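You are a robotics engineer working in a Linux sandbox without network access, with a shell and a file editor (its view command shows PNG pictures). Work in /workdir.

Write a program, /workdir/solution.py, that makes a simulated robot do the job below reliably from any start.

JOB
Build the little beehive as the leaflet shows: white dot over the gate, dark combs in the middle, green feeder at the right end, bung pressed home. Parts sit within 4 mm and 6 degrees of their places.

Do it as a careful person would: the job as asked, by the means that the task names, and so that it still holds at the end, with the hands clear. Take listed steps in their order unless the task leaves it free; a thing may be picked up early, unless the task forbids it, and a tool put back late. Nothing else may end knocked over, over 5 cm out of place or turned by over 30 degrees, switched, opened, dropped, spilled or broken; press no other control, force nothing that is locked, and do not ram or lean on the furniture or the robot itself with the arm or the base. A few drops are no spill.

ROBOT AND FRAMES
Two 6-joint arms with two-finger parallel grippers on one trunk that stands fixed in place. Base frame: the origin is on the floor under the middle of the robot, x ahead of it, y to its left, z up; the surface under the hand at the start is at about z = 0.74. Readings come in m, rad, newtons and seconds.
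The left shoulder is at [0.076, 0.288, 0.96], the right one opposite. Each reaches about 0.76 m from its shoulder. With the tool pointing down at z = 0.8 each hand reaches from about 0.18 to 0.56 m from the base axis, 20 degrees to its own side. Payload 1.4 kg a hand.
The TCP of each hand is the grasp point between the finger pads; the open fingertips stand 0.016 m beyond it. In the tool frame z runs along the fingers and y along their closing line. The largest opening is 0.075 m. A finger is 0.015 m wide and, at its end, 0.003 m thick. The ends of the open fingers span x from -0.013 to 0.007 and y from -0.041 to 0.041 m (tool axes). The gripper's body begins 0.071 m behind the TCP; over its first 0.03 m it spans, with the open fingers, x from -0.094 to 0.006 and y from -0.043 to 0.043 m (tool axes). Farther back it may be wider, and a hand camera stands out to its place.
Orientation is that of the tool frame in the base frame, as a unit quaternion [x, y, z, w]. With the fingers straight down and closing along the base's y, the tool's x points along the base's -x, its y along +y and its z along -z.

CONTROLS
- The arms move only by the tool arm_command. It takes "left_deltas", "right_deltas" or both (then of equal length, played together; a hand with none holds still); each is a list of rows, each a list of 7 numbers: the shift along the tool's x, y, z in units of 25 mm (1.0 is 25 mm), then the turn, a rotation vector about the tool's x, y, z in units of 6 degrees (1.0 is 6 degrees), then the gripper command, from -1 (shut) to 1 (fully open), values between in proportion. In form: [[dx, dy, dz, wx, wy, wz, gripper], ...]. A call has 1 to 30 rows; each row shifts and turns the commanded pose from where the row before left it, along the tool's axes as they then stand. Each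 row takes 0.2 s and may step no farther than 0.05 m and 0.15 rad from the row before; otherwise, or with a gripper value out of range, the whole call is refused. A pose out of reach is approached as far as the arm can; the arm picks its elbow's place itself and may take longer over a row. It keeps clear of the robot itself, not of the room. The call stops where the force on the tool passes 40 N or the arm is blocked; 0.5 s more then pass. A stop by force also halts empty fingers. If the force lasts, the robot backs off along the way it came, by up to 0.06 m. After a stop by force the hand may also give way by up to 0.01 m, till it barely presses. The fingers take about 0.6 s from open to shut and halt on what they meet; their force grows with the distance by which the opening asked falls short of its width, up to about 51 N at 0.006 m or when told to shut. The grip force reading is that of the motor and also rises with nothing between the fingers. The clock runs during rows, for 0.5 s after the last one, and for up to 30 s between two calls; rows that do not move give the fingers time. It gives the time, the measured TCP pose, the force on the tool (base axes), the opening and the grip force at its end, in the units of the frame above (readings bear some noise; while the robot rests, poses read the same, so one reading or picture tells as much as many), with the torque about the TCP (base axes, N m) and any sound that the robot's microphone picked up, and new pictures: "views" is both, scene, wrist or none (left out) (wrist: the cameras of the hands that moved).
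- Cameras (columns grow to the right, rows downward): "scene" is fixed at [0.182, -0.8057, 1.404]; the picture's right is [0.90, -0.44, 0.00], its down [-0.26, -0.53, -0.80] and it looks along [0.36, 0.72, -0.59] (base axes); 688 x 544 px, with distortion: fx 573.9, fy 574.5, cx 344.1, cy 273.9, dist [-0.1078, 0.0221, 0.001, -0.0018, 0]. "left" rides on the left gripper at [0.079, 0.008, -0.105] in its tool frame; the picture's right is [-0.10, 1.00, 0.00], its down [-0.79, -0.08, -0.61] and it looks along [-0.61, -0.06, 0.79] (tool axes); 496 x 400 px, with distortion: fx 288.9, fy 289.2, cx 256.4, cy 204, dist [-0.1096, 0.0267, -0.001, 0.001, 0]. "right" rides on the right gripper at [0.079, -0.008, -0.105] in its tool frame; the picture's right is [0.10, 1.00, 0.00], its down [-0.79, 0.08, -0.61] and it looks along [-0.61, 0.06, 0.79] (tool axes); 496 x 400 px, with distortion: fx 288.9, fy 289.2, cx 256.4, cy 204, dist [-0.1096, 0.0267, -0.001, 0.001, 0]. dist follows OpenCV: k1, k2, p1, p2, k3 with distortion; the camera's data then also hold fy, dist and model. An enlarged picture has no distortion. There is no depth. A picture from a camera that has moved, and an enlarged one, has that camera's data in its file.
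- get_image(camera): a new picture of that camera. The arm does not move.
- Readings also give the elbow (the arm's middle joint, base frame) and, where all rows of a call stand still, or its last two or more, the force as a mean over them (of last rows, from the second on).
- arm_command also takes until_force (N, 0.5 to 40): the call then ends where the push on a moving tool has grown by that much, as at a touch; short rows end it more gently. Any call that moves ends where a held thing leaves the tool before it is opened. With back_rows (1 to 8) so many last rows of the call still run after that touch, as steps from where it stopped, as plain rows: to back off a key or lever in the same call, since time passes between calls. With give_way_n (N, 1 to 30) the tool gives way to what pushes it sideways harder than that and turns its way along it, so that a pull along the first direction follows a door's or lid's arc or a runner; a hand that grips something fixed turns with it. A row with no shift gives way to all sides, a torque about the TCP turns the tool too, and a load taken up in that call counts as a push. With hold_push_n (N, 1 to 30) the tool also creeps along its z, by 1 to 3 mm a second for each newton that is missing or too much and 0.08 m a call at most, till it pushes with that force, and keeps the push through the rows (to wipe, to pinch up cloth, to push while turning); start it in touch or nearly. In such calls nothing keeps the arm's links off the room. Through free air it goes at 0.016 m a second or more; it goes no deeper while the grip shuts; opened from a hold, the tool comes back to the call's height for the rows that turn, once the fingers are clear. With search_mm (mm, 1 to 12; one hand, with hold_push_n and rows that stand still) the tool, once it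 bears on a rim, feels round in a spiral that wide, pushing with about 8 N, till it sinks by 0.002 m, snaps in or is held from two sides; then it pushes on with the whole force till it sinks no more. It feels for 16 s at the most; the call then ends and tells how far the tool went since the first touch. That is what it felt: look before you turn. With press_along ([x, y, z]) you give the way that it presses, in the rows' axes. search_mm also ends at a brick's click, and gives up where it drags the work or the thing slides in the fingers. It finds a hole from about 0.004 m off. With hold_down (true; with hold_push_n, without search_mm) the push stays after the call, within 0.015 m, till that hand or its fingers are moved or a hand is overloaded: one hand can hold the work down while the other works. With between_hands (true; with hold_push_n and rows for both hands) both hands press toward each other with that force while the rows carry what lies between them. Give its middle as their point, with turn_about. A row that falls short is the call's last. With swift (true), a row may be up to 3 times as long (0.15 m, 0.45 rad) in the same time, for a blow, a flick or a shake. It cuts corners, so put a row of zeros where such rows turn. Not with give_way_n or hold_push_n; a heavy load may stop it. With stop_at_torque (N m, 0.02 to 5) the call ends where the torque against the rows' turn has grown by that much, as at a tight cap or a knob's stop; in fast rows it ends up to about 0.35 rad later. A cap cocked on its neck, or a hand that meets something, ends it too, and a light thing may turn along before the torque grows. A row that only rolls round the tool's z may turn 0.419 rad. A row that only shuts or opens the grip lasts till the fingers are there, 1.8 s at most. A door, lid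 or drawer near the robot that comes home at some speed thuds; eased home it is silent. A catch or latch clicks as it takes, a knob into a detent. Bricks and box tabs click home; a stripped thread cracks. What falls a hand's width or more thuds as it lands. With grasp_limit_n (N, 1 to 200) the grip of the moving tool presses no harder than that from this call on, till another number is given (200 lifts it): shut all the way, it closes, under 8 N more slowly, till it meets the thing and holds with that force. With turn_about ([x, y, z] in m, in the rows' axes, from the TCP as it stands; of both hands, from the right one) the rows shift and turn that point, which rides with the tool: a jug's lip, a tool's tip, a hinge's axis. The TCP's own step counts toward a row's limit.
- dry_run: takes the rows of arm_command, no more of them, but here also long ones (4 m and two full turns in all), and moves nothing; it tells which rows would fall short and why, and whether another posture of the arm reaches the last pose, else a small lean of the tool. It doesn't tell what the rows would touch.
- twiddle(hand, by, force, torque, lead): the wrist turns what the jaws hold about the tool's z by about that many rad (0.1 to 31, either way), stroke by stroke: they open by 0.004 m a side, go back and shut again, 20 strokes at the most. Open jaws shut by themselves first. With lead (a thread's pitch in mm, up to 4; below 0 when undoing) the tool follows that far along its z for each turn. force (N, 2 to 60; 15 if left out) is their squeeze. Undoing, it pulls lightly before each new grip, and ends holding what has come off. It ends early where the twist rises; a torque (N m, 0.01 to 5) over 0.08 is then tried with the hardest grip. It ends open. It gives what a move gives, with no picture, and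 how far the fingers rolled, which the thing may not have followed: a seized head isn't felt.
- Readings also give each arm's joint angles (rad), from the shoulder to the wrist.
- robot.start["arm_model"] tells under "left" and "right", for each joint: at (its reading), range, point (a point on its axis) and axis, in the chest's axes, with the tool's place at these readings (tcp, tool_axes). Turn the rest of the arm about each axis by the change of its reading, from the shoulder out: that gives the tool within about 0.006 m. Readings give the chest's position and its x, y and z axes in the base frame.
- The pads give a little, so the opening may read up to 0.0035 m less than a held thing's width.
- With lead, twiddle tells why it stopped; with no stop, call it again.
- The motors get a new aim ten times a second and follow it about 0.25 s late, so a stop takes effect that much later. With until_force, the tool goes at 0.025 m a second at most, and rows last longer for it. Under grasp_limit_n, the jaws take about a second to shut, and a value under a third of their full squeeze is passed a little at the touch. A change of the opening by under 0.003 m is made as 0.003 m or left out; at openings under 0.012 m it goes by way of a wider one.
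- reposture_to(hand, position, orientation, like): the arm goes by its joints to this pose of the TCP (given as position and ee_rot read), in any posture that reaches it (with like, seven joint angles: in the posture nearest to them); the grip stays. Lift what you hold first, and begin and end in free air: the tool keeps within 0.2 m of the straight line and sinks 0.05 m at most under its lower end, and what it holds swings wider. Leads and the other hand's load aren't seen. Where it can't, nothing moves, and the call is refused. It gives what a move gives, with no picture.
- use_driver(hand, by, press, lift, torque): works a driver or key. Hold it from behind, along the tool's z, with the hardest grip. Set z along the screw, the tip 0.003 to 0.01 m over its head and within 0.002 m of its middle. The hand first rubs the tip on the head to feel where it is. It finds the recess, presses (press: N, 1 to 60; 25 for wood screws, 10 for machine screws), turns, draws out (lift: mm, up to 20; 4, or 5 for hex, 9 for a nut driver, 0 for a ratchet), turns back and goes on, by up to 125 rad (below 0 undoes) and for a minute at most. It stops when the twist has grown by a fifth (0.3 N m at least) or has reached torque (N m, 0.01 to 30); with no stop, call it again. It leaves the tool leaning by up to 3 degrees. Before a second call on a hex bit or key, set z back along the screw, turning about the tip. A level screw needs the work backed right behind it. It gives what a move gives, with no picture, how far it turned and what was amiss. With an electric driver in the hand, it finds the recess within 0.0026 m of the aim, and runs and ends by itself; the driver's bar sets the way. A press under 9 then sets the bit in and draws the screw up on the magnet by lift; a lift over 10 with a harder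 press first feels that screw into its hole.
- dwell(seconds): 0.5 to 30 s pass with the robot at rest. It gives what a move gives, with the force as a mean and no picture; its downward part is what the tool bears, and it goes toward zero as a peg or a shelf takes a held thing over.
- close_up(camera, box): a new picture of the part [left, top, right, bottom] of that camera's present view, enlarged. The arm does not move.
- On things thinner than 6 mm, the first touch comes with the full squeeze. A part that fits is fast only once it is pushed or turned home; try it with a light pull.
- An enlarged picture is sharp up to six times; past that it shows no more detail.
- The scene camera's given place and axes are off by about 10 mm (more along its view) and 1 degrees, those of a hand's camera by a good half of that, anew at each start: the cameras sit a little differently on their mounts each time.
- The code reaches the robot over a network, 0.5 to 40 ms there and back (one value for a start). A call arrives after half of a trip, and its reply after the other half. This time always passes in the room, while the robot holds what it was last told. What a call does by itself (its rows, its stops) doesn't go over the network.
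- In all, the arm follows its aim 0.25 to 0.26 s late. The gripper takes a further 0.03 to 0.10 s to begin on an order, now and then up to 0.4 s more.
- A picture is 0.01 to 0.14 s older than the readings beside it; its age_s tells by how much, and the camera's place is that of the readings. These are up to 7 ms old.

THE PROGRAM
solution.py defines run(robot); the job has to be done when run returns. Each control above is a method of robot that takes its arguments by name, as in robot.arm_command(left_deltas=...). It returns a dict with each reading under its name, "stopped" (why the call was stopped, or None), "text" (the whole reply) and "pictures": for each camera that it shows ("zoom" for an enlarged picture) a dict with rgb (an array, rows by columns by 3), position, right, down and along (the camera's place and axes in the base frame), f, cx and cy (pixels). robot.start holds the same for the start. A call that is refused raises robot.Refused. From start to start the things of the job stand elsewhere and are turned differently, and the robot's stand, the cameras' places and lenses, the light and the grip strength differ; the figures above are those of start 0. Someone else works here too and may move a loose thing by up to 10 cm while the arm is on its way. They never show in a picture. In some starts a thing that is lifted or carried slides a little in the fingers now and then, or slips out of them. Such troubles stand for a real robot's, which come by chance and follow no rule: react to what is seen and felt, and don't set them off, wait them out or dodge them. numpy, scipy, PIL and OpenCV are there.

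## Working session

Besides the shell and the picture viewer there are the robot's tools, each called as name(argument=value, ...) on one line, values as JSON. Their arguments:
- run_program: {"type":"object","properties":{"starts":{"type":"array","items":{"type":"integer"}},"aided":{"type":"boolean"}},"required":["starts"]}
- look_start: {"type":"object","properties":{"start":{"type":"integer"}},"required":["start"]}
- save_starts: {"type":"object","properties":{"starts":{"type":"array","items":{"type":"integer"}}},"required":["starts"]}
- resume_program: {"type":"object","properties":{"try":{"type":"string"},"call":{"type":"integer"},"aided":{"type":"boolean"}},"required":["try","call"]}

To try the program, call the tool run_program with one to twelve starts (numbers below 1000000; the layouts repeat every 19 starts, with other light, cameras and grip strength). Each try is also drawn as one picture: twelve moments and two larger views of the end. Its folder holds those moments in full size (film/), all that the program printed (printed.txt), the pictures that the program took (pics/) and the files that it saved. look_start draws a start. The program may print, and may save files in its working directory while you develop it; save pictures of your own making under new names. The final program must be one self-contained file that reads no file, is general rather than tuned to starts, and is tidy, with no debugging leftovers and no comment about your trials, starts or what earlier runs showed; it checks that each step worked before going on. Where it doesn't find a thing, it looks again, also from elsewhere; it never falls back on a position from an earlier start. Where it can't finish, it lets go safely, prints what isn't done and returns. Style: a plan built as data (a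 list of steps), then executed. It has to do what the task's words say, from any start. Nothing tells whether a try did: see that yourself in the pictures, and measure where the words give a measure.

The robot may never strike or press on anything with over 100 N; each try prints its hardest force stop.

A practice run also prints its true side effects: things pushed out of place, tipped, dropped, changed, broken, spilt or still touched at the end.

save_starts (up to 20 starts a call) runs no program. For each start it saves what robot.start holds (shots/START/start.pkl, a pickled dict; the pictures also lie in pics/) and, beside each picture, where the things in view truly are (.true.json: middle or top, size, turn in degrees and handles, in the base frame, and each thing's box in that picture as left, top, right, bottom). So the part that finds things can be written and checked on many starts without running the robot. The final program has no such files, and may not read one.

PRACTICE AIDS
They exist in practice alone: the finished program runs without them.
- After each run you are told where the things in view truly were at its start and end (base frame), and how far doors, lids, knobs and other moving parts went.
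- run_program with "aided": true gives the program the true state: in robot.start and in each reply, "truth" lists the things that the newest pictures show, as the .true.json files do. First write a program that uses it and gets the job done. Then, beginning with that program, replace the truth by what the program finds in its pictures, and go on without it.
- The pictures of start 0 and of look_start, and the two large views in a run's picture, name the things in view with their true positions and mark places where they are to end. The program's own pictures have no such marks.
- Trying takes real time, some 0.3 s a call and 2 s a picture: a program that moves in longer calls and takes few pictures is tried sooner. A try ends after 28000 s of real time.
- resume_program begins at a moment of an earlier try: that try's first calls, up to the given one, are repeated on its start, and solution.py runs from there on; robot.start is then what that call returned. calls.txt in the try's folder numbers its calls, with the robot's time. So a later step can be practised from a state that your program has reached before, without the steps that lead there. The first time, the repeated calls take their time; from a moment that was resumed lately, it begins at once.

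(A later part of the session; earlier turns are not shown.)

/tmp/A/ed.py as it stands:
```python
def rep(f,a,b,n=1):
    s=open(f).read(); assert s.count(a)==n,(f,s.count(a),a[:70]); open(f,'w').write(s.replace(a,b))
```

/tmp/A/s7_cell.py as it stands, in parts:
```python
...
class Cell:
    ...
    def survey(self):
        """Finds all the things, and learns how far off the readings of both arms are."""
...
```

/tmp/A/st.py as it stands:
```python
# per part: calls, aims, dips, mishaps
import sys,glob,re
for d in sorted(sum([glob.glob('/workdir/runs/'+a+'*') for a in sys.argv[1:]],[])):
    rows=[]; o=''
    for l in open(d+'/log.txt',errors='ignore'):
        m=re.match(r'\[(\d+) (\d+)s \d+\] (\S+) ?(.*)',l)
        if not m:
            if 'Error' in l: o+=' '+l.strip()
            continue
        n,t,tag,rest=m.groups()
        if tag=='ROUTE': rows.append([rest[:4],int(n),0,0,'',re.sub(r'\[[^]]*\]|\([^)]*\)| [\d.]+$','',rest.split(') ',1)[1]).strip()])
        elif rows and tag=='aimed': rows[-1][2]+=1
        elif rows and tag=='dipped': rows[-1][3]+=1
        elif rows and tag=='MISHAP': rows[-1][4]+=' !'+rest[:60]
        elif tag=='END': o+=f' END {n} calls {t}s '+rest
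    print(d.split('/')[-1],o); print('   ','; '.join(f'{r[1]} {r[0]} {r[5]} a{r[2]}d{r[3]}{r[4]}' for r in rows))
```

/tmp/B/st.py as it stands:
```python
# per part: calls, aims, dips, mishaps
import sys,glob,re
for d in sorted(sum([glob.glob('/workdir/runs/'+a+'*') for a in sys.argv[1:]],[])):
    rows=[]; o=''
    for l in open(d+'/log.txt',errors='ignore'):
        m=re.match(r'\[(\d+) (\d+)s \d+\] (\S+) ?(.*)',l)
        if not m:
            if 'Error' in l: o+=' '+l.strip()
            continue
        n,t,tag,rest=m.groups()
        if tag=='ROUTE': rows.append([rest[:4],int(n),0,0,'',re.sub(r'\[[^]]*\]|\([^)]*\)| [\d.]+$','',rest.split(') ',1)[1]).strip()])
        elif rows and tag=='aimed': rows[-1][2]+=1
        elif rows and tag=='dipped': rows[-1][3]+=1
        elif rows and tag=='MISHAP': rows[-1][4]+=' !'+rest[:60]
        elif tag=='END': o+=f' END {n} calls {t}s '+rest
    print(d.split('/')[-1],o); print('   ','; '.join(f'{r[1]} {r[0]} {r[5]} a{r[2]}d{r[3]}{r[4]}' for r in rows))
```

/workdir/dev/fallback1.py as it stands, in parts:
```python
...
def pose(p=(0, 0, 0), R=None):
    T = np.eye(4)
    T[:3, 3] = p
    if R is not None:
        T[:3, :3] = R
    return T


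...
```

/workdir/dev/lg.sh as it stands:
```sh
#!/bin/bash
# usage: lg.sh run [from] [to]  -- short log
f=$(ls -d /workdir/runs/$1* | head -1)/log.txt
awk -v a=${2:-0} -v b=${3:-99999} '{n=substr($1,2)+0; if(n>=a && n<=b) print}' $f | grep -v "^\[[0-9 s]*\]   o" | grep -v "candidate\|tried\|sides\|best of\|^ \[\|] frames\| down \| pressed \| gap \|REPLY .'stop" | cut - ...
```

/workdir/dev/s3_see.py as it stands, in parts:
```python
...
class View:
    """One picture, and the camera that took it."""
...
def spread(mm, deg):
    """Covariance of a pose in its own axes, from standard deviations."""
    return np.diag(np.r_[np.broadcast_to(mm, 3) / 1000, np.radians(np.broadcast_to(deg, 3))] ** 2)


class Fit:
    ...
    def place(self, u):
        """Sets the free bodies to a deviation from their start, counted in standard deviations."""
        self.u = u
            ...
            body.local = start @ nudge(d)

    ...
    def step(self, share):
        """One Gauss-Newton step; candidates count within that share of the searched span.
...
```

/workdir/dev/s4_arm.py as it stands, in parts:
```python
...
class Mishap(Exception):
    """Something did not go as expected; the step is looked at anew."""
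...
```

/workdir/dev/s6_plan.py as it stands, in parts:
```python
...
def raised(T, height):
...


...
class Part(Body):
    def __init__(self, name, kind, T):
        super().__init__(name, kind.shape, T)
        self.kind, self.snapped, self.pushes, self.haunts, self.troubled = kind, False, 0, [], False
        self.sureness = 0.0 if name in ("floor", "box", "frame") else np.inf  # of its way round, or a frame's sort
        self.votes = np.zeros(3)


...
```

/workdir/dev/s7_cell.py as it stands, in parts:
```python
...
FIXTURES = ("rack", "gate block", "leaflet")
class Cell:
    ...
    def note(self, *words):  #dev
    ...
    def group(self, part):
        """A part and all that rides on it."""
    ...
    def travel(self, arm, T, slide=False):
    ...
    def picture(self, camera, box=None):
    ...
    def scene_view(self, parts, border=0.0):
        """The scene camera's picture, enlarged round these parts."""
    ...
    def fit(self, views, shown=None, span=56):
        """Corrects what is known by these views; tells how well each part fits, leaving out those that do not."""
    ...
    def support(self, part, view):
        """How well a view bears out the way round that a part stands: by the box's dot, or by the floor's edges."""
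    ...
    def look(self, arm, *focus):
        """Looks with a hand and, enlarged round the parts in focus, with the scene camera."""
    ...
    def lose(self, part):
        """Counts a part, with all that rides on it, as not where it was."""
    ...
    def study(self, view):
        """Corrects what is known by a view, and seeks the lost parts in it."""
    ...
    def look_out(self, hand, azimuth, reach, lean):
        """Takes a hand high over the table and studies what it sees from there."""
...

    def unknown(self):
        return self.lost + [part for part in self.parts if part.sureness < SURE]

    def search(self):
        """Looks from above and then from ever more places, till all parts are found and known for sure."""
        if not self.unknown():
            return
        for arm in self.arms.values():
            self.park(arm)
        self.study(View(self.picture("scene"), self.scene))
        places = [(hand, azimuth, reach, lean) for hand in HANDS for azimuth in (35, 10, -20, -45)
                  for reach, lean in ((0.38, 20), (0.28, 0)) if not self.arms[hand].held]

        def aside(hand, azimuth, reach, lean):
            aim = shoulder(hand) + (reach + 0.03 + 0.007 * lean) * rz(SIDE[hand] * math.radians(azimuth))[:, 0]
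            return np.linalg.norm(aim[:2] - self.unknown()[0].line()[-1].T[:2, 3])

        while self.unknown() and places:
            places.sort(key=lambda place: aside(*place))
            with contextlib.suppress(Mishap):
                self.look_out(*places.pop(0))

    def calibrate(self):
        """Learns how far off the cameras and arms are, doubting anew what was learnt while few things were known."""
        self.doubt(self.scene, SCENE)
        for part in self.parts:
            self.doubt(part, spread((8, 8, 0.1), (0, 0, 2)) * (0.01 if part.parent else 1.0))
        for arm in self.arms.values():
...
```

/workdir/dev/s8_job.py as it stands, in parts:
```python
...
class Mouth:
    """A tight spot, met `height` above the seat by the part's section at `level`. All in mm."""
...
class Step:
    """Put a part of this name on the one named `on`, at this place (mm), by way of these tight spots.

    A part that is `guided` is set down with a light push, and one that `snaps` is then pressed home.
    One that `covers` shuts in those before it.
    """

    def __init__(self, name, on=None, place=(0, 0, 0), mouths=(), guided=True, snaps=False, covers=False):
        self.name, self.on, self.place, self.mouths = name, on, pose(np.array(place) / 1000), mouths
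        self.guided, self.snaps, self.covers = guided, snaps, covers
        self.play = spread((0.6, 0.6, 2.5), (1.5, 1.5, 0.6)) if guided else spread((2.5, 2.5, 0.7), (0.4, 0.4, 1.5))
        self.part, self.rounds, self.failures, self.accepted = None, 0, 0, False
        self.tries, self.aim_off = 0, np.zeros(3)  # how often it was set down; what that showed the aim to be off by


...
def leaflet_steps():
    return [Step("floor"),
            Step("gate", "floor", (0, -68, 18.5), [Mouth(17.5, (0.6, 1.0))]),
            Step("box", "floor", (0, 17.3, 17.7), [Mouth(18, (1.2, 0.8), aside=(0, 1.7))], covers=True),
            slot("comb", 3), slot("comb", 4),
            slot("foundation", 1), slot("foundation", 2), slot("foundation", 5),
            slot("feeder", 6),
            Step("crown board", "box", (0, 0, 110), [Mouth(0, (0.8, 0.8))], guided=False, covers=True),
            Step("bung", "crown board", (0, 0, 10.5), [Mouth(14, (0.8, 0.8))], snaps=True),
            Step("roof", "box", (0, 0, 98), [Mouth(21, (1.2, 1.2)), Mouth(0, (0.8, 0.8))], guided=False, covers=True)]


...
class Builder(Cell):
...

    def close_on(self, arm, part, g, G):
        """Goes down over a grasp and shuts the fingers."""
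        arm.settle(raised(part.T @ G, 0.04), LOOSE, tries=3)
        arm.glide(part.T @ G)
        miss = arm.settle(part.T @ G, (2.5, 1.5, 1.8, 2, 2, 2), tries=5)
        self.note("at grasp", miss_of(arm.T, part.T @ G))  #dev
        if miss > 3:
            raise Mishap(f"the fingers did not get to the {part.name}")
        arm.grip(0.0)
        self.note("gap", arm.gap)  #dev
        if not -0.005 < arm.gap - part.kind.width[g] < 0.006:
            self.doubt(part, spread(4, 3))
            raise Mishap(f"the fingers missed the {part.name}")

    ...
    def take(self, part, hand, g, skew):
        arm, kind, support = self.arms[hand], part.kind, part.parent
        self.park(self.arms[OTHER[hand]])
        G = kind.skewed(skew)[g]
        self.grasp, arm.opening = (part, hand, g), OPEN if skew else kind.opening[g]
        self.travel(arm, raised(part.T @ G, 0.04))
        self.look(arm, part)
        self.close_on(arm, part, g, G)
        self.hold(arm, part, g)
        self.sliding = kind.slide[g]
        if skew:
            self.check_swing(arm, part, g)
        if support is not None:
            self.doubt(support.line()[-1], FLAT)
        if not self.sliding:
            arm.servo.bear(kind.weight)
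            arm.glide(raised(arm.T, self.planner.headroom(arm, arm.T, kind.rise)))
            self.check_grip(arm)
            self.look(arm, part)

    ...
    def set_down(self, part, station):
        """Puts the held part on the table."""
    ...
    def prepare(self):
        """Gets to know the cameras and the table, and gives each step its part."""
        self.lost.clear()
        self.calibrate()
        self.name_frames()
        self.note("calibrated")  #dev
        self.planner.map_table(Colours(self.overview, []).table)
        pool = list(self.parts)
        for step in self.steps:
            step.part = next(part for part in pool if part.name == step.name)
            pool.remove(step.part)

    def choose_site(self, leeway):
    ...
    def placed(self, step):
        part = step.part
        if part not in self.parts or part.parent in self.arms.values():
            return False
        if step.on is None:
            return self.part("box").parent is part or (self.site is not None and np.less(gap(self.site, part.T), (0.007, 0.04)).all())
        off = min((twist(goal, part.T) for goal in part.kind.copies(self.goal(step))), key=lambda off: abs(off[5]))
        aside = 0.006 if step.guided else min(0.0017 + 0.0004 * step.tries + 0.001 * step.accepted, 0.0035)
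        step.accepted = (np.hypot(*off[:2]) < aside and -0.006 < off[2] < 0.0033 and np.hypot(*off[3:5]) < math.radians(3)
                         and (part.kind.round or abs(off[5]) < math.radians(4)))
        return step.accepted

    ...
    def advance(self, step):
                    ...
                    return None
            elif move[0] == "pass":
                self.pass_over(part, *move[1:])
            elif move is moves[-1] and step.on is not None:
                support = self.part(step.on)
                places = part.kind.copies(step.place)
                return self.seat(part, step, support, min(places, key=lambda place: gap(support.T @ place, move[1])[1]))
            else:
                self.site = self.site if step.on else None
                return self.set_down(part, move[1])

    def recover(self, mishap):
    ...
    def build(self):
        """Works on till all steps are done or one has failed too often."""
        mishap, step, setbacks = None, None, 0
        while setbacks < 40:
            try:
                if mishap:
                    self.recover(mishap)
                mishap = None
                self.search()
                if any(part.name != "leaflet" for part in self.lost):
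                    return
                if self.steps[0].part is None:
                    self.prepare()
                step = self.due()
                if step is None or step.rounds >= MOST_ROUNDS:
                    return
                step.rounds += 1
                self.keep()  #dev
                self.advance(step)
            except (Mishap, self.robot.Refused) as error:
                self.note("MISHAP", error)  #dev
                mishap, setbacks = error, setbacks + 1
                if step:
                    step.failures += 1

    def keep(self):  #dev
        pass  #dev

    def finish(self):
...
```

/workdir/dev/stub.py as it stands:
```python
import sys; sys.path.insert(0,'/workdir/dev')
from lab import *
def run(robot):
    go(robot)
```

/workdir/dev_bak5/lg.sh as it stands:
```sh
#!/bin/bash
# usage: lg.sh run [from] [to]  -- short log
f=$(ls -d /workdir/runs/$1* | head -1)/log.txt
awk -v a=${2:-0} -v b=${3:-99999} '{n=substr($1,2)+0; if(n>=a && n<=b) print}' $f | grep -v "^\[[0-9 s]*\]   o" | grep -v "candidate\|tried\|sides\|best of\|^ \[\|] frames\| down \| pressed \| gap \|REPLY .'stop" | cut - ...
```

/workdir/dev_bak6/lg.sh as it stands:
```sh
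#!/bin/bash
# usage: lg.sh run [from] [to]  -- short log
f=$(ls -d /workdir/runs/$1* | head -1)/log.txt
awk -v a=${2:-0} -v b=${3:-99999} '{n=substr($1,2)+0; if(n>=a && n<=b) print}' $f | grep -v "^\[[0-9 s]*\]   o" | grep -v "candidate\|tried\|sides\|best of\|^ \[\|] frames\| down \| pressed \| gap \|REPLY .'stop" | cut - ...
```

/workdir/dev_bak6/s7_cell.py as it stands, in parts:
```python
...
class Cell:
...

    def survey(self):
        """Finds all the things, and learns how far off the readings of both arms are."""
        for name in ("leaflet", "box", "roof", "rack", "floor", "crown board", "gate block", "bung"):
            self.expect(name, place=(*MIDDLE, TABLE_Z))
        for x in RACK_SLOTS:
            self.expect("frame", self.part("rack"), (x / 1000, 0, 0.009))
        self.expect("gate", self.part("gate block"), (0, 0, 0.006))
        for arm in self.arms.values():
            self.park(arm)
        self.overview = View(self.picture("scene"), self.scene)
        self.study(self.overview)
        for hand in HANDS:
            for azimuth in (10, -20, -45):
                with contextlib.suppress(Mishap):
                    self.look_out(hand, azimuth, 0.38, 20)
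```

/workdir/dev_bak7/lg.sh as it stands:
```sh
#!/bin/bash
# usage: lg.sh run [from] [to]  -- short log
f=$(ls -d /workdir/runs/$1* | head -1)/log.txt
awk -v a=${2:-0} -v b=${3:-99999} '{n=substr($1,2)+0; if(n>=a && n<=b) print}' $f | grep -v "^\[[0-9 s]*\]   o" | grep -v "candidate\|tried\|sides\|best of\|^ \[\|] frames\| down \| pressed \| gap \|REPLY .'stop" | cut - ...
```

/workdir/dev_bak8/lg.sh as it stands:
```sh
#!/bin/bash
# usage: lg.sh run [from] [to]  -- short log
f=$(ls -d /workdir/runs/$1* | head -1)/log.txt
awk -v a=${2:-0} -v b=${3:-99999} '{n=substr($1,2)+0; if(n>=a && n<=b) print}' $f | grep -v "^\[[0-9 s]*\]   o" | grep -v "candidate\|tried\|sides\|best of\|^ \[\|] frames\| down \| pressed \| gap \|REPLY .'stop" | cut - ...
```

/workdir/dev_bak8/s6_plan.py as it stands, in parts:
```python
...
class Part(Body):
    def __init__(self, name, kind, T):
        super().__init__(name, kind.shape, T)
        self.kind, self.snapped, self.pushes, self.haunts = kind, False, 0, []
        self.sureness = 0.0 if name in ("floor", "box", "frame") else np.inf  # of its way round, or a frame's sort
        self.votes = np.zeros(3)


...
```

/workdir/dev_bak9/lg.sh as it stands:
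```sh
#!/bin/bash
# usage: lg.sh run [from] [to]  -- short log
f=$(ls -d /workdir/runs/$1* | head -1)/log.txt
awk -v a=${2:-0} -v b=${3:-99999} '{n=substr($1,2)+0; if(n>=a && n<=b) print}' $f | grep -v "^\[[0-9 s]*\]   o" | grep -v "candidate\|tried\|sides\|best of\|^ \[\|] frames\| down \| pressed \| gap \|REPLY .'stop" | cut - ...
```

```bash
cd /workdir/dev; cat > /tmp/e1.py <<'E'
from ed import rep
rep('s6_plan.py','''        self.kind, self.snapped, self.pushes, self.haunts, self.troubled = kind, False, 0, [], False
''','''        self.kind, self.snapped, self.pushes, self.haunts = kind, False, 0, []
        self.troubled, self.alarms = False, 0  # whether handling it went wrong; how often it seemed to have been moved
''')
rep('s7_cell.py','''    def unknown(self):
''','''    def survey(self):
        """Checks from above that the things on the table stand where they did; seeks and tells those that do not."""
        things = [part for part in self.parts if part.name != "leaflet"]
        fitting = self.fit([self.scene_view(things)], span=14)
        strays = [part for part in things if part.parent is None and part.alarms < 3
                  and np.median([fitting.get(each, 0.0) for each in self.group(part)]) < 0.35]
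        for part in strays:
            self.note("stray", part.name)  #dev
            part.alarms += 1
            self.lose(part)
        if strays:
            self.study(View(self.picture("scene"), self.scene))
        return strays

    def unknown(self):
''')
rep('s7_cell.py','''                self.look_out(*places.pop(0))

''','''                self.look_out(*places.pop(0))
        for part in [part for part in self.lost if part.name in FIXTURES and len(self.group(part)) == 1]:
            self.lost.remove(part)
            if part.haunts:
                self.parts.append(part)

''')
rep('s7_cell.py','''        """Looks from above and then from ever more places, till all parts are found and known for sure."""
''','''        """Looks from above and then from ever more places, till all parts are found and known for sure.

        A fixture that holds nothing is done without; the arms still keep clear of where it was seen.
        """
''')
rep('s8_job.py','''        self.travel(arm, raised(part.T @ G, 0.04))
        self.look(arm, part)
        self.close_on(arm, part, g, G)
''','''        self.approach(arm, part, G)
        self.close_on(arm, part, g, G)
''')
rep('s8_job.py','''    def close_on(self, arm, part, g, G):
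''','''    def approach(self, arm, part, G):
        """Goes over a grasp, and makes sure that nothing has been moved meanwhile."""
        expected = part.T
        self.travel(arm, raised(expected @ G, 0.04))
        if not self.survey():
            self.look(arm, part)
            if gap(expected, part.T)[0] < 0.02:
                return
        self.grasp = None
        raise Mishap("something has been moved")

    def close_on(self, arm, part, g, G):
''')
rep('s8_job.py','''        self.lost.clear()
''','')
rep('s8_job.py','''                self.search()
                if any(part.name != "leaflet" for part in self.lost):
                    return
''','''                if step:
                    self.survey()
                self.search()
                if self.lost:
                    return
''')
rep('s8_job.py','''spread((2.5, 2.5, 0.7), (0.4, 0.4, 1.5))''','''spread((2.5, 2.5, 0.2), (0.15, 0.15, 1.5))''')
rep('s8_job.py','''    One that `covers` shuts in those before it.
    """

    def __init__(self, name, on=None, place=(0, 0, 0), mouths=(), guided=True, snaps=False, covers=False):
        self.name, self.on, self.place, self.mouths = name, on, pose(np.array(place) / 1000), mouths
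        self.guided, self.snaps, self.covers = guided, snaps, covers
''','''    One that `covers` shuts in those before it; one that goes `over` another is centred between that and its support.
    """

    def __init__(self, name, on=None, place=(0, 0, 0), mouths=(), guided=True, snaps=False, covers=False, over=None):
        self.name, self.on, self.place, self.mouths = name, on, pose(np.array(place) / 1000), mouths
        self.guided, self.snaps, self.covers, self.over = guided, snaps, covers, over
''')
rep('s8_job.py','''Step("roof", "box", (0, 0, 98), [Mouth(21, (1.2, 1.2)), Mouth(0, (0.8, 0.8))], guided=False, covers=True)]''',
'''Step("roof", "box", (0, 0, 97.6), [Mouth(21.4, (1.2, 1.2)), Mouth(0, (0.8, 0.8))], guided=False, covers=True,
                 over="crown board")]''')
rep('s8_job.py','''        if step.on is None:
            self.choose_site(2 * step.rounds)
''','''        if step.over and not step.tries:
            step.place[:2, 3] = np.clip(self.part(step.over).local[:2, 3] / 2, -0.001, 0.001)
        if step.on is None:
            self.choose_site(2 * step.rounds)
''')
rep('s8_job.py','''                self.site = self.site if step.on else None
                return self.set_down(part, move[1])
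''','''                if step.on is None:
                    self.site = None
                return self.set_down(part, move[1])
''')
E
PYTHONPATH=.:$PYTHONPATH python3 /tmp/e1.py; python3 -c "import lab"; cat fake.py | head -50; diff stub.py ../solution.py
```

```text
# kinematic stand-in: no pictures, friction dead band
from lab import *
from dv import start
import sys
class Ref(Exception): pass
class Fake:
    Refused=Ref
    def __init__(s,st):
        s.start=st; s.q={h:joints_of(h,st[h+'_joint angles']) for h in SIDE}; s.cmd={h:fk(h,s.q[h]) for h in SIDE}; s.gap={h:.075 for h in SIDE}; s.t=0; s.cell=None
    def arm_command(s,**k):
        for h in SIDE:
            a=s.cell.arms[h]
            for row in k.get(h+'_deltas',[]):
                assert np.linalg.norm(row[:3])<=2 and np.linalg.norm(row[3:6])*math.radians(6)<=.15
                s.cmd[h]=s.cmd[h]@nudge(np.r_[np.array(row[:3])*.025,np.array(row[3:6])*math.radians(6)]); aim=ik(h,s.cmd[h])[0]
                if a.held: aim=aim-a.effort(s.q[h],(a.servo.x[30]>0)*a.held.kind.weight*UP)
                f=np.array([5,17,15,12,10,11])/1e3; s.q[h]=np.clip(s.q[h],aim-f,aim+f); s.t+=.2
                s.gap[h]=(row[6]+1)/2*.075 if row[6]>-1 else s.cell.width
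        r={'stopped':None,'time_s':s.t,'heard':'snap' if s.cell.pressing else ''}
        for h in SIDE:
            q=s.q[h]; g=-SIDE[h]; T=fk(h,q)
            r.update({h+'_joint angles':[g*q[0],q[1],0,q[2],q[3],g*q[4]+math.pi/2,g*q[5]],h+'_position':T[:3,3],h+'_ee_rot':Rotation.from_matrix(T[:3,:3]).as_quat(),h+'_finger_gap':s.gap[h]})
        return r
class Blind(Lab):
    pressing=False; width=0
    def look(s,*a,**k): pass
    def keep(s): pass
    def calibrate(s): pass
    def name_frames(s): pass
    def close_on(s,arm,part,g,G): s.width=part.kind.width[g]; super().close_on(arm,part,g,G)
    def press_home(s,part): s.pressing=True; super().press_home(part); s.pressing=False
    def seat(s,part,step,support,place): super().seat(part,step,support,place); part.local=place
    def add(c,name,T,parent=None):
        p=c.expect(name); c.lost.remove(p); c.parts.append(p); p.parent=parent; p.T=T; p.sureness=np.inf
def make(n):
    st,T=start(n); f=Fake(st); c=f.cell=Blind(f); c.f=open(f'/tmp/fake{n}.txt','w'); c.snaps=[]; c.lost.clear()
    for t in sorted(T,key=lambda t:t['name'] not in('frame rack','gate block')):
        if t['name'] in NM and t['name']!='leaflet':
            k=NM[t['name']]; c.add(k,flat(*t['centre'][:2],t['foot_top_z'][0],math.radians(t['yaw'])),c.part('rack') if k in('comb','foundation','feeder') else c.part('gate block') if k=='gate' else None)
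    c.add('leaflet',pickle.load(open('/tmp/leaf.pkl','rb'))[n])
    return c
if __name__=='__main__':
  import os; os.chdir('/tmp')
  for n in eval(sys.argv[1]):
    t=time.time()
    try:
        c=make(n)
        c.build(); c.finish()
        print(n,'ok',[s.name for s in c.steps if not c.done(s)],c.tap.n,round(time.time()-t),flush=True)
    except Exception: print(n,traceback.format_exc()[-900:])
```

run_program(starts=[2117,2126,2127,2128,2129,2130], aided=true)

```text
start 2117: the program ran to its end; ended at 1036 s after 509 calls; force stops 0; side effects: none; picture: runs/043_start2117/film.png
truly, at the start (base frame, m): hive floor middle [0.664, 0.054, 0.758], turned -88.0 degrees; entrance gate middle [0.48, 0.104, 0.765], turned -88.0 degrees; hive box middle [0.737, 0.383, 0.795], turned 59.0 degrees; foundation frame middle [0.526, -0.189, 0.797], turned -93.0 degrees; foundation frame middle [0.52, -0.312, 0.797], turned -93.0 degrees; comb frame middle [0.524, -0.23, 0.797], turned -93.0 degrees; comb frame middle [0.516, -0.394, 0.797], turned -93.0 degrees; foundation frame middle [0.518, -0.353, 0.797], turned -93.0 degrees; frame feeder middle [0.522, -0.271, 0.797], turned -93.0 degrees; crown board middle [0.528, 0.34, 0.752], turned -90.0 degrees; hive roof middle [0.785, -0.306, 0.785], turned 175.0 degrees; cork bung middle [0.478, -0.085, 0.755], turned 69.0 degrees; gate block middle [0.48, 0.104, 0.748], turned -88.0 degrees; frame rack middle [0.521, -0.292, 0.789], turned -93.0 degrees
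truly, at the end (base frame, m): hive floor middle [0.614, -0.024, 0.758], turned -42.0 degrees; entrance gate middle [0.568, -0.073, 0.778], turned 138.0 degrees; hive box middle [0.625, -0.011, 0.813], turned -42.0 degrees; hive roof middle [0.627, -0.01, 0.901], turned -42.0 degrees; frame rack middle [0.504, -0.293, 0.789], turned -91.0 degrees; gate block middle [0.477, 0.103, 0.748], turned -88.0 degrees
The beehive is built.

start 2126: the program ran to its end; ended at 2226 s after 1010 calls; force stops 0; side effects: hv roof on the floor; picture: runs/043_start2126/film.png
truly, at the start (base frame, m): hive floor middle [0.674, 0.001, 0.758], turned 85.0 degrees; entrance gate middle [0.486, 0.107, 0.765], turned -54.0 degrees; hive box middle [0.708, 0.371, 0.795], turned 11.0 degrees; foundation frame middle [0.463, -0.211, 0.797], turned -87.0 degrees; foundation frame middle [0.469, -0.334, 0.797], turned -87.0 degrees; comb frame middle [0.465, -0.252, 0.797], turned -87.0 degrees; comb frame middle [0.473, -0.416, 0.797], turned -87.0 degrees; foundation frame middle [0.471, -0.375, 0.797], turned -87.0 degrees; frame feeder middle [0.467, -0.293, 0.797], turned -87.0 degrees; crown board middle [0.463, 0.312, 0.752], turned -91.0 degrees; hive roof middle [0.701, -0.337, 0.785], turned -100.0 degrees; cork bung middle [0.432, 0.002, 0.755], turned -114.0 degrees; frame rack middle [0.468, -0.313, 0.789], turned -87.0 degrees; gate block middle [0.486, 0.107, 0.748], turned -54.0 degrees
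truly, at the end (base frame, m): hive floor middle [0.619, -0.027, 0.758], turned -56.0 degrees; entrance gate middle [0.564, -0.065, 0.778], turned -56.0 degrees; hive box middle [0.633, -0.018, 0.813], turned -56.0 degrees; crown board middle [0.636, -0.017, 0.88], turned -55.0 degrees; hive roof middle [0.398, -0.357, 0.045], turned 110.0 degrees; cork bung middle [0.636, -0.017, 0.893], turned -101.0 degrees; frame rack middle [0.471, -0.313, 0.789], turned -87.0 degrees; gate block middle [0.486, 0.107, 0.748], turned -53.0 degrees
Not found: the roof
Not done: crown board, roof

start 2127: the program ran to its end; ended at 931 s after 463 calls; force stops 0; side effects: none; picture: runs/043_start2127/film.png
truly, at the start (base frame, m): hive floor middle [0.647, -0.008, 0.758], turned 167.0 degrees; entrance gate middle [0.433, -0.015, 0.765], turned -98.0 degrees; hive box middle [0.755, 0.321, 0.795], turned -175.0 degrees; foundation frame middle [0.446, -0.207, 0.797], turned -90.0 degrees; foundation frame middle [0.447, -0.33, 0.797], turned -90.0 degrees; comb frame middle [0.446, -0.248, 0.797], turned -90.0 degrees; comb frame middle [0.447, -0.412, 0.797], turned -90.0 degrees; foundation frame middle [0.447, -0.371, 0.797], turned -90.0 degrees; frame feeder middle [0.446, -0.289, 0.797], turned -90.0 degrees; crown board middle [0.504, 0.35, 0.752], turned -84.0 degrees; hive roof middle [0.642, -0.39, 0.785], turned -85.0 degrees; cork bung middle [0.42, -0.118, 0.755], turned 88.0 degrees; frame rack middle [0.446, -0.31, 0.789], turned -90.0 degrees; gate block middle [0.433, -0.015, 0.748], turned -98.0 degrees
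truly, at the end (base frame, m): hive floor middle [0.618, -0.064, 0.758], turned 148.0 degrees; hive box middle [0.609, -0.079, 0.813], turned 148.0 degrees; crown board middle [0.609, -0.08, 0.88], turned -33.0 degrees; hive roof middle [0.611, -0.079, 0.901], turned -33.0 degrees; cork bung middle [0.609, -0.08, 0.893], turned 166.0 degrees; frame rack middle [0.448, -0.309, 0.789], turned -90.0 degrees
The beehive is built.

start 2128: the program ran to its end; ended at 903 s after 477 calls; force stops 0; side effects: none; picture: runs/043_start2128/film.png
truly, at the start (base frame, m): hive floor middle [0.608, 0.014, 0.758], turned -86.0 degrees; entrance gate middle [0.429, 0.049, 0.765], turned -120.0 degrees; hive box middle [0.709, 0.323, 0.795], turned -7.0 degrees; foundation frame middle [0.411, -0.192, 0.797], turned -92.0 degrees; foundation frame middle [0.407, -0.315, 0.797], turned -92.0 degrees; comb frame middle [0.409, -0.233, 0.797], turned -92.0 degrees; comb frame middle [0.404, -0.397, 0.797], turned -92.0 degrees; foundation frame middle [0.405, -0.356, 0.797], turned -92.0 degrees; frame feeder middle [0.408, -0.274, 0.797], turned -92.0 degrees; crown board middle [0.431, 0.3, 0.752], turned -94.0 degrees; hive roof middle [0.608, -0.346, 0.785], turned -82.0 degrees; cork bung middle [0.41, -0.062, 0.755], turned -102.0 degrees; gate block middle [0.429, 0.049, 0.748], turned -120.0 degrees; frame rack middle [0.407, -0.295, 0.789], turned -92.0 degrees
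truly, at the end (base frame, m): hive floor middle [0.601, 0.034, 0.758], turned -72.0 degrees; entrance gate middle [0.537, 0.012, 0.778], turned -72.0 degrees; hive box middle [0.618, 0.039, 0.813], turned -72.0 degrees; hive roof middle [0.619, 0.038, 0.901], turned 107.0 degrees; frame rack middle [0.411, -0.295, 0.789], turned -91.0 degrees; gate block middle [0.429, 0.049, 0.748], turned -120.0 degrees
The beehive is built.

start 2129: the program ran to its end; ended at 958 s after 485 calls; force stops 0; side effects: none; picture: runs/043_start2129/film.png
truly, at the start (base frame, m): hive floor middle [0.567, -0.016, 0.758], turned 9.0 degrees; entrance gate middle [0.359, 0.118, 0.765], turned -87.0 degrees; hive box middle [0.586, 0.338, 0.795], turned 88.0 degrees; foundation frame middle [0.362, -0.202, 0.797], turned -88.0 degrees; foundation frame middle [0.366, -0.325, 0.797], turned -88.0 degrees; comb frame middle [0.363, -0.243, 0.797], turned -88.0 degrees; comb frame middle [0.369, -0.407, 0.797], turned -88.0 degrees; foundation frame middle [0.368, -0.366, 0.797], turned -88.0 degrees; frame feeder middle [0.365, -0.284, 0.797], turned -88.0 degrees; crown board middle [0.396, 0.323, 0.752], turned -88.0 degrees; hive roof middle [0.582, -0.344, 0.785], turned -79.0 degrees; cork bung middle [0.353, -0.035, 0.755], turned 42.0 degrees; frame rack middle [0.365, -0.305, 0.789], turned -88.0 degrees; gate block middle [0.359, 0.118, 0.748], turned -87.0 degrees
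truly, at the end (base frame, m): hive floor middle [0.522, -0.05, 0.758], turned -21.0 degrees; entrance gate middle [0.498, -0.113, 0.778], turned 159.0 degrees; hive box middle [0.529, -0.033, 0.813], turned -21.0 degrees; crown board middle [0.53, -0.035, 0.88], turned 159.0 degrees; hive roof middle [0.531, -0.033, 0.901], turned -21.0 degrees; cork bung middle [0.53, -0.035, 0.893], turned 28.0 degrees; gate block middle [0.359, 0.118, 0.748], turned -86.0 degrees; frame rack middle [0.369, -0.305, 0.789], turned -88.0 degrees
The beehive is built.

start 2130: the program ran to its end; ended at 1049 s after 524 calls; force stops 0; side effects: none; picture: runs/043_start2130/film.png
truly, at the start (base frame, m): hive floor middle [0.616, 0.057, 0.758], turned -80.0 degrees; entrance gate middle [0.412, 0.152, 0.765], turned -94.0 degrees; hive box middle [0.713, 0.446, 0.795], turned -137.0 degrees; foundation frame middle [0.404, -0.167, 0.797], turned -91.0 degrees; foundation frame middle [0.402, -0.29, 0.797], turned -91.0 degrees; comb frame middle [0.404, -0.208, 0.797], turned -91.0 degrees; comb frame middle [0.401, -0.372, 0.797], turned -91.0 degrees; foundation frame middle [0.402, -0.331, 0.797], turned -91.0 degrees; frame feeder middle [0.403, -0.249, 0.797], turned -91.0 degrees; crown board middle [0.471, 0.355, 0.752], turned -98.0 degrees; hive roof middle [0.619, -0.284, 0.785], turned -94.0 degrees; cork bung middle [0.368, -0.006, 0.755], turned -134.0 degrees; gate block middle [0.412, 0.152, 0.748], turned -94.0 degrees; frame rack middle [0.403, -0.27, 0.789], turned -91.0 degrees
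truly, at the end (base frame, m): hive floor middle [0.53, 0.015, 0.758], turned -97.0 degrees; entrance gate middle [0.464, 0.022, 0.778], turned -97.0 degrees; hive box middle [0.547, 0.012, 0.813], turned -97.0 degrees; crown board middle [0.547, 0.014, 0.88], turned -97.0 degrees; hive roof middle [0.548, 0.015, 0.901], turned -97.0 degrees; cork bung middle [0.547, 0.014, 0.893], turned -37.0 degrees; frame rack middle [0.406, -0.27, 0.789], turned -90.0 degrees; gate block middle [0.412, 0.152, 0.748], turned -95.0 degrees
The beehive is built.
```

```bash
cd /workdir/dev; python3 st.py 043; grep -h stray ../runs/043*/log.txt | head -20; grep "left" ../runs/043*/log.txt | grep -v "o[0-9]" | awk -F: '{a[$1]=$0} END{for(k in a) print a[k]}' | cut -c9-140
```

```text
043_start2117  END 509 calls 1036s []
    37 floo r45s>l45> a0d0; 59 floo l45> a0d0; 84 gate r45> a1d1; 115 box  l62> a1d2; 151 comb r54> a2d2; 187 comb r54> a2d3; 220 foun r45> a2d3; 252 foun r54> a2d2; 289 foun r54> a2d3; 330 feed r54> a2d3; 365 crow l54> a1d1; 395 bung r54> a1d1; 436 roof r70=l62> a4d2
043_start2126  END 1010 calls 2226s ['crown board', 'roof']
    28 floo r35s>l45s> a0d0; 47 floo l35s>r45> a0d0; 68 floo r45s> a0d0; 92 gate l45> a0d0 !the fingers did not get to the gate; 122 gate l54> a0d0 !the fingers did not get to the gate; 149 gate l35> a2d1; 204 box  l54> a0d0 !the fingers did not get to the box; 233 box  l45> a0d0 !the fingers did not get to the box; 262 box  l62> a0d0 !the fingers did not get to the box; 290 box  l45> a0d0 !the fingers did not get to the box; 319 box  l62> a3d1; 384 comb r54> a3d2; 424 comb r54> a2d3; 459 foun r54> a2d3; 491 foun r54> a2d2; 526 foun r54> a2d2; 563 feed r54> a2d2; 597 crow l54> a0d0 !the fingers did not get to the crown board; 625 crow l54> a1d1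; 662 bung r54> a1d1; 706 roof r62~50=l62> a0d0 !the fingers missed the roof; 738 roof r70~50=l62> a0d0 !the fingers did not get to the roof; 776 roof =l62> a0d0 !the fingers did not get to the roof; 799 roof =l62> a0d0 !the fingers did not get to the roof; 822 roof =l62> a0d0 !the fingers did not get to the roof; 845 roof =l62> a0d0 !the fingers did not get to the roof; 868 roof =l62> a0d0 !the fingers did not get to the roof; 891 roof =l62> a0d0 !the fingers did not get to the roof; 914 roof =l62> a0d0 !the fingers did not get to the roof; 937 roof =l62> a0d0 !the fingers did not get to the roof; 960 roof =l62> a0d0 !the fingers did not get to the roof; 983 roof =l62> a0d0 !the fingers did not get to the roof
043_start2127  END 463 calls 931s []
    36 floo l45s> a0d0; 59 gate l54> a1d1; 86 box  l54> a1d1; 114 comb r54> a2d2; 149 comb r45> a2d2; 179 foun r62> a2d2; 211 foun r62> a2d2; 244 foun r45> a2d2; 278 feed r35> a2d2; 319 crow l54> a1d1; 350 bung r45> a0d0 !the bung is not where it was; 382 bung r70> a1d2; 422 roof r70~15> a3d2
043_start2128  END 477 calls 903s []
    28 floo r35s> a0d0; 49 gate l35> a1d1; 79 box  l45> a1d1; 108 comb r62> a3d5; 155 comb r54> a2d4; 190 foun r62> a2d4; 226 foun r62> a4d6; 272 foun r54> a2d4; 308 feed r54> a2d4; 341 crow l45> a1d1; 369 bung l54> a1d1; 409 roof r62~15=l70> a3d2
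043_start2129  END 485 calls 958s []
    31 floo r25s> a0d0; 51 gate r25> a1d1; 80 box  l35> a1d2; 129 box  r25> a1d1; 156 comb r45> a2d3; 192 comb r45> a2d3; 229 foun r35> a2d2; 262 foun r35> a2d3; 298 foun r54> a3d3; 338 feed r62> a2d3; 373 crow l45> a1d1; 402 bung l45> a1d1; 444 roof r54~28> a3d2
043_start2130  END 524 calls 1049s []
    43 floo l25s> a0d0; 70 floo l12s> a0d0; 92 gate l12> a1d1; 118 box  l45> a1d1; 148 comb r54> a0d0 !stopped in row 6 (right hand): the held thing left the tool;; 174 comb r54> a2d3; 206 comb r45> a2d3; 237 foun r62> a3d4; 280 foun r62> a2d4; 315 foun r45> a2d3; 347 feed r35> a5d8; 401 crow l35> a1d1; 432 bung l35> a2d1; 475 roof r54~-28> a0d0; 491 roof > a3d2
[505 1020s 1170] stray rack
[722 1552s 1581] stray roof
[65 203s 223] stray crown board
043_start2129/log.txt:[481 938s 1105] left [-1.4 -0.8  0.1 -0.   0.1 -0.3] | err [ 0.2 -0.4 -0.4] t0
043_start2130/log.txt:[520 1032s 1147] left [ 0.3 -0.7  0.1 -0.  -0.1 -0.1] | err [ 2.2  0.4 -0.3] t0
043_start2128/log.txt:[464 860s 996] left [ 2.2  0.6  0.1  0.1  0.1 -0.6] | err [ 0.9  0.1 -0.3] t0
043_start2127/log.txt:[459 912s 973] left [-1.5 -0.8  0.1  0.1 -0.  -0.8] | err [ 0.3  1.1 -0.3] t0
043_start2126/log.txt:[694 1503s 1527] left [ 0.6  0.  -0.1 -0.2 -0.1  0. ] | err [ 0.5  0.2 -0.6] t0
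043_start2117/log.txt:[504 1020s 1166] left [-0.3 -0.9  0.2 -0.3  0.1  0.2] | err [-0.1 -0.3 -0.3] t0
```

```bash
cd /workdir/dev; ./lg.sh 043_start2126 20 345; echo ...; ./lg.sh 043_start2126 590 630; echo ...; ./lg.sh 043_start2126 700 825; echo ...; ./lg.sh 043_start2126 980 1100
```

```text
[28 75s 90] FOUND  box 4,0[18] roo 1,0 rac 1,-0 com 2,-0 fou 2,-0 fou 2,-0 fee 2,-1 com 2,-0 fou 1,-0 flo 2,-1[26] cro 3,-0 gat 3,-0 gat 3,-0 bun 2,1 
[28 75s 131] site [643.3 -17.4] -46.46185177064121 [15.1  2.   2.   1.9  2.1  1.4  1.5  2.4  3.2  5.4  1.5 24. ]
[28 75s 132] ROUTE floor (676,2,740,84) r35s[-125   50]>(642,-16,740,36)l45s[-70  97]>(643,-17,740,-46) 13.9
[34 113s 154] at grasp [-0.4  0.2  0.1 -0.   0.1 -0.1]
[47 131s 205] site [599.1 -48.4] -67.6259954570816 [23.5  0.9  2.   1.3  1.2  1.3  1.3  1.3  1.3  3.4  1.  24.3]
[47 131s 206] ROUTE floor (641,-12,739,36) l35s[-70  97]>(661,-49,740,-15)r45[-34 -68]>(599,-48,740,-68) 21.4
[55 183s 235] at grasp [ 1.3  0.5  0.3  0.1 -0.1 -0.1]
[68 200s 280] site [616.1 -24.8] -56.102298121214076 [ 3.8  1.3  2.   1.3  1.4  1.3  1.3  1.7  2.2  4.8  1.3 23.9]
[68 200s 280] ROUTE floor (669,-42,740,-13) r45s[-34 -68]>(616,-25,740,-56) 2.4
[80 258s 314] at grasp [ 1.6  0.7  1.1 -0.2 -0.  -0.1]
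[91 272s 336] site [619.2 -27.8] -56.326878009112015 [ 1.   1.3  2.   1.4  1.4  1.3  1.3  1.8  2.3  4.9  1.3 24.3]
[92 272s 339] ROUTE gate (487,107,745,126) l45[0 0]>(563,-66,758,124) 0.9
[108 316s 366] at grasp [ 1.3  7.8  1.   3.3  5.5 -3.4]
[108 316s 366] MISHAP the fingers did not get to the gate
[122 361s 396] ROUTE gate (486,106,745,126) l54[0 0]>(562,-66,759,124) 2.3
[136 388s 413] at grasp [-4.   1.6 -4.8  1.8  6.6 -2.9]
[136 388s 413] MISHAP the fingers did not get to the gate
[149 431s 440] ROUTE gate (486,106,745,126) l35[12  0]>(562,-66,759,124) 4.2
[163 457s 457] at grasp [-1.4  2.4  3.6  1.9  2.9 -2. ]
[185 492s 497] aimed [1.2] [-0.9 -1.8  5.3 -0.9  1.5  0.4] | err [-0.8  0.4 -0.6] t2
[195 506s 511] aimed [1.3] [-2.6 -1.7  8.2 -0.9  2.1  0.2] | err [-0.1  0.8 -1.7] t2
[196 508s 512] dipped [  1.8  -0.9 -11.7  -0.4   0.7   0.3] | err [-1.3  0.7 -2.6] t1
[203 516s 520] left [-0.6 -0.7 -0.6  0.2 -0.1 -0. ] | err [-0.4 -0.4 -1. ] t0
[204 516s 521] ROUTE box (709,370,740,11) l54[-34 -66]>(633,-18,758,-56) 2.0
[218 543s 537] at grasp [12.7 -0.3 16.7  0.2  2.9  0.5]
[218 543s 537] MISHAP the fingers did not get to the box
[233 588s 568] ROUTE box (709,370,739,11) l45[-34 -66]>(633,-17,758,-56) 3.0
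[247 614s 586] at grasp [15.  -0.7 19.6  0.1  2.9  0.6]
[247 614s 586] MISHAP the fingers did not get to the box
[262 659s 618] ROUTE box (709,370,740,11) l62[-34  66]>(633,-17,758,-56) 3.2
[276 686s 638] at grasp [ 8.6  1.3 -0.7 -0.2  4.4  0.4]
[276 686s 638] MISHAP the fingers did not get to the box
[290 728s 670] ROUTE box (709,370,740,11) l45[-68 -66]>(633,-17,758,-56) 4.0
[304 754s 690] at grasp [3.8 0.7 6.1 0.3 4.7 0.3]
[304 754s 690] MISHAP the fingers did not get to the box
[319 798s 722] ROUTE box (709,370,740,11) l62[-34 -66]>(634,-17,758,-56) 4.1
[333 825s 741] at grasp [ 4.7  0.1  2.5 -0.3  1.9  0.1]
...
[596 1284s 1320] left [ 0.1 -0.5 -0.7 -0.4 -0.2 -0.1] | err [ 0.2 -0.4  0.6] t0
[597 1284s 1323] ROUTE crown board (461,312,740,89) l54[7 3]>(631,-19,868,124) 5.1
[613 1328s 1356] at grasp [ 1.3  4.9 -1.3  0.7  4.7 -8.5]
[613 1328s 1356] MISHAP the fingers did not get to the crown board
[625 1370s 1390] ROUTE crown board (462,311,740,89) l54[6 5]>(631,-19,868,124) 6.2
...
[700 1512s 1536] touch [-1.9 -0.7 -0.9  0.4 -0.6 -0. ] | err [ 0.5  0.3 -0.5] t0
[701 1517s 1542] REPLY {'heard': 'snap'}
[701 1517s 1542] push [-8.5 -4.5 -0.1 -0.2  0.5 -0. ] | err [-0.1 -0.5  0.5] t0
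[706 1521s 1550] ROUTE roof (698,-339,739,80) r62[30  0]~50=(350,-60,920,-100)l62[-30   0]>(633,-19,856,-56) 24.4
[718 1546s 1574] at grasp [-3.1 -0.1 -4.1 -0.4  1.5  0.5]
[719 1548s 1576] MISHAP the fingers missed the roof
[722 1552s 1581] stray roof
[738 1612s 1630] ROUTE roof (720,-349,739,92) r70[39  0]~50=(350,-60,920,-100)l62[-30   0]>(633,-19,856,-56) 25.6
[745 1630s 1643] at grasp [ 0.  -0.2  1.  -0.1 -0.1  0. ]
[769 1682s 1696] at grasp [ 1.6  3.3  6.5  1.4 -0.2 -1.9]
[769 1682s 1696] MISHAP the fingers did not get to the roof
[776 1703s 1715] ROUTE roof (352,-77,911,-102) =(350,-60,920,-100)l62[-30   0]>(632,-20,856,-56) 11.0
[792 1736s 1744] at grasp [ 2.7  5.4  6.6  1.6 -0.9 -2.1]
[792 1736s 1744] MISHAP the fingers did not get to the roof
[799 1755s 1764] ROUTE roof (351,-61,916,-100) =(350,-60,920,-100)l62[-30   0]>(632,-20,856,-56) 11.0
[815 1785s 1799] at grasp [ 3.4  4.   6.4  1.1 -0.4 -2.2]
[815 1785s 1799] MISHAP the fingers did not get to the roof
[822 1805s 1824] ROUTE roof (350,-61,917,-100) =(350,-60,920,-100)l62[-30   0]>(632,-20,856,-56) 11.0
...
[983 2164s 2209] ROUTE roof (351,-62,919,-100) =(350,-60,920,-100)l62[-30   0]>(632,-20,857,-56) 11.0
[999 2194s 2238] at grasp [ 3.6  1.1  5.8  0.6 -0.4 -0.7]
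[999 2194s 2238] MISHAP the fingers did not get to the roof
[1003 2202s 2247] REPLY {'heard': 'thud'}
[1010 2226s 2267] END ['crown board', 'roof']
[1010 2226s 2267] robot calls took 1906
```

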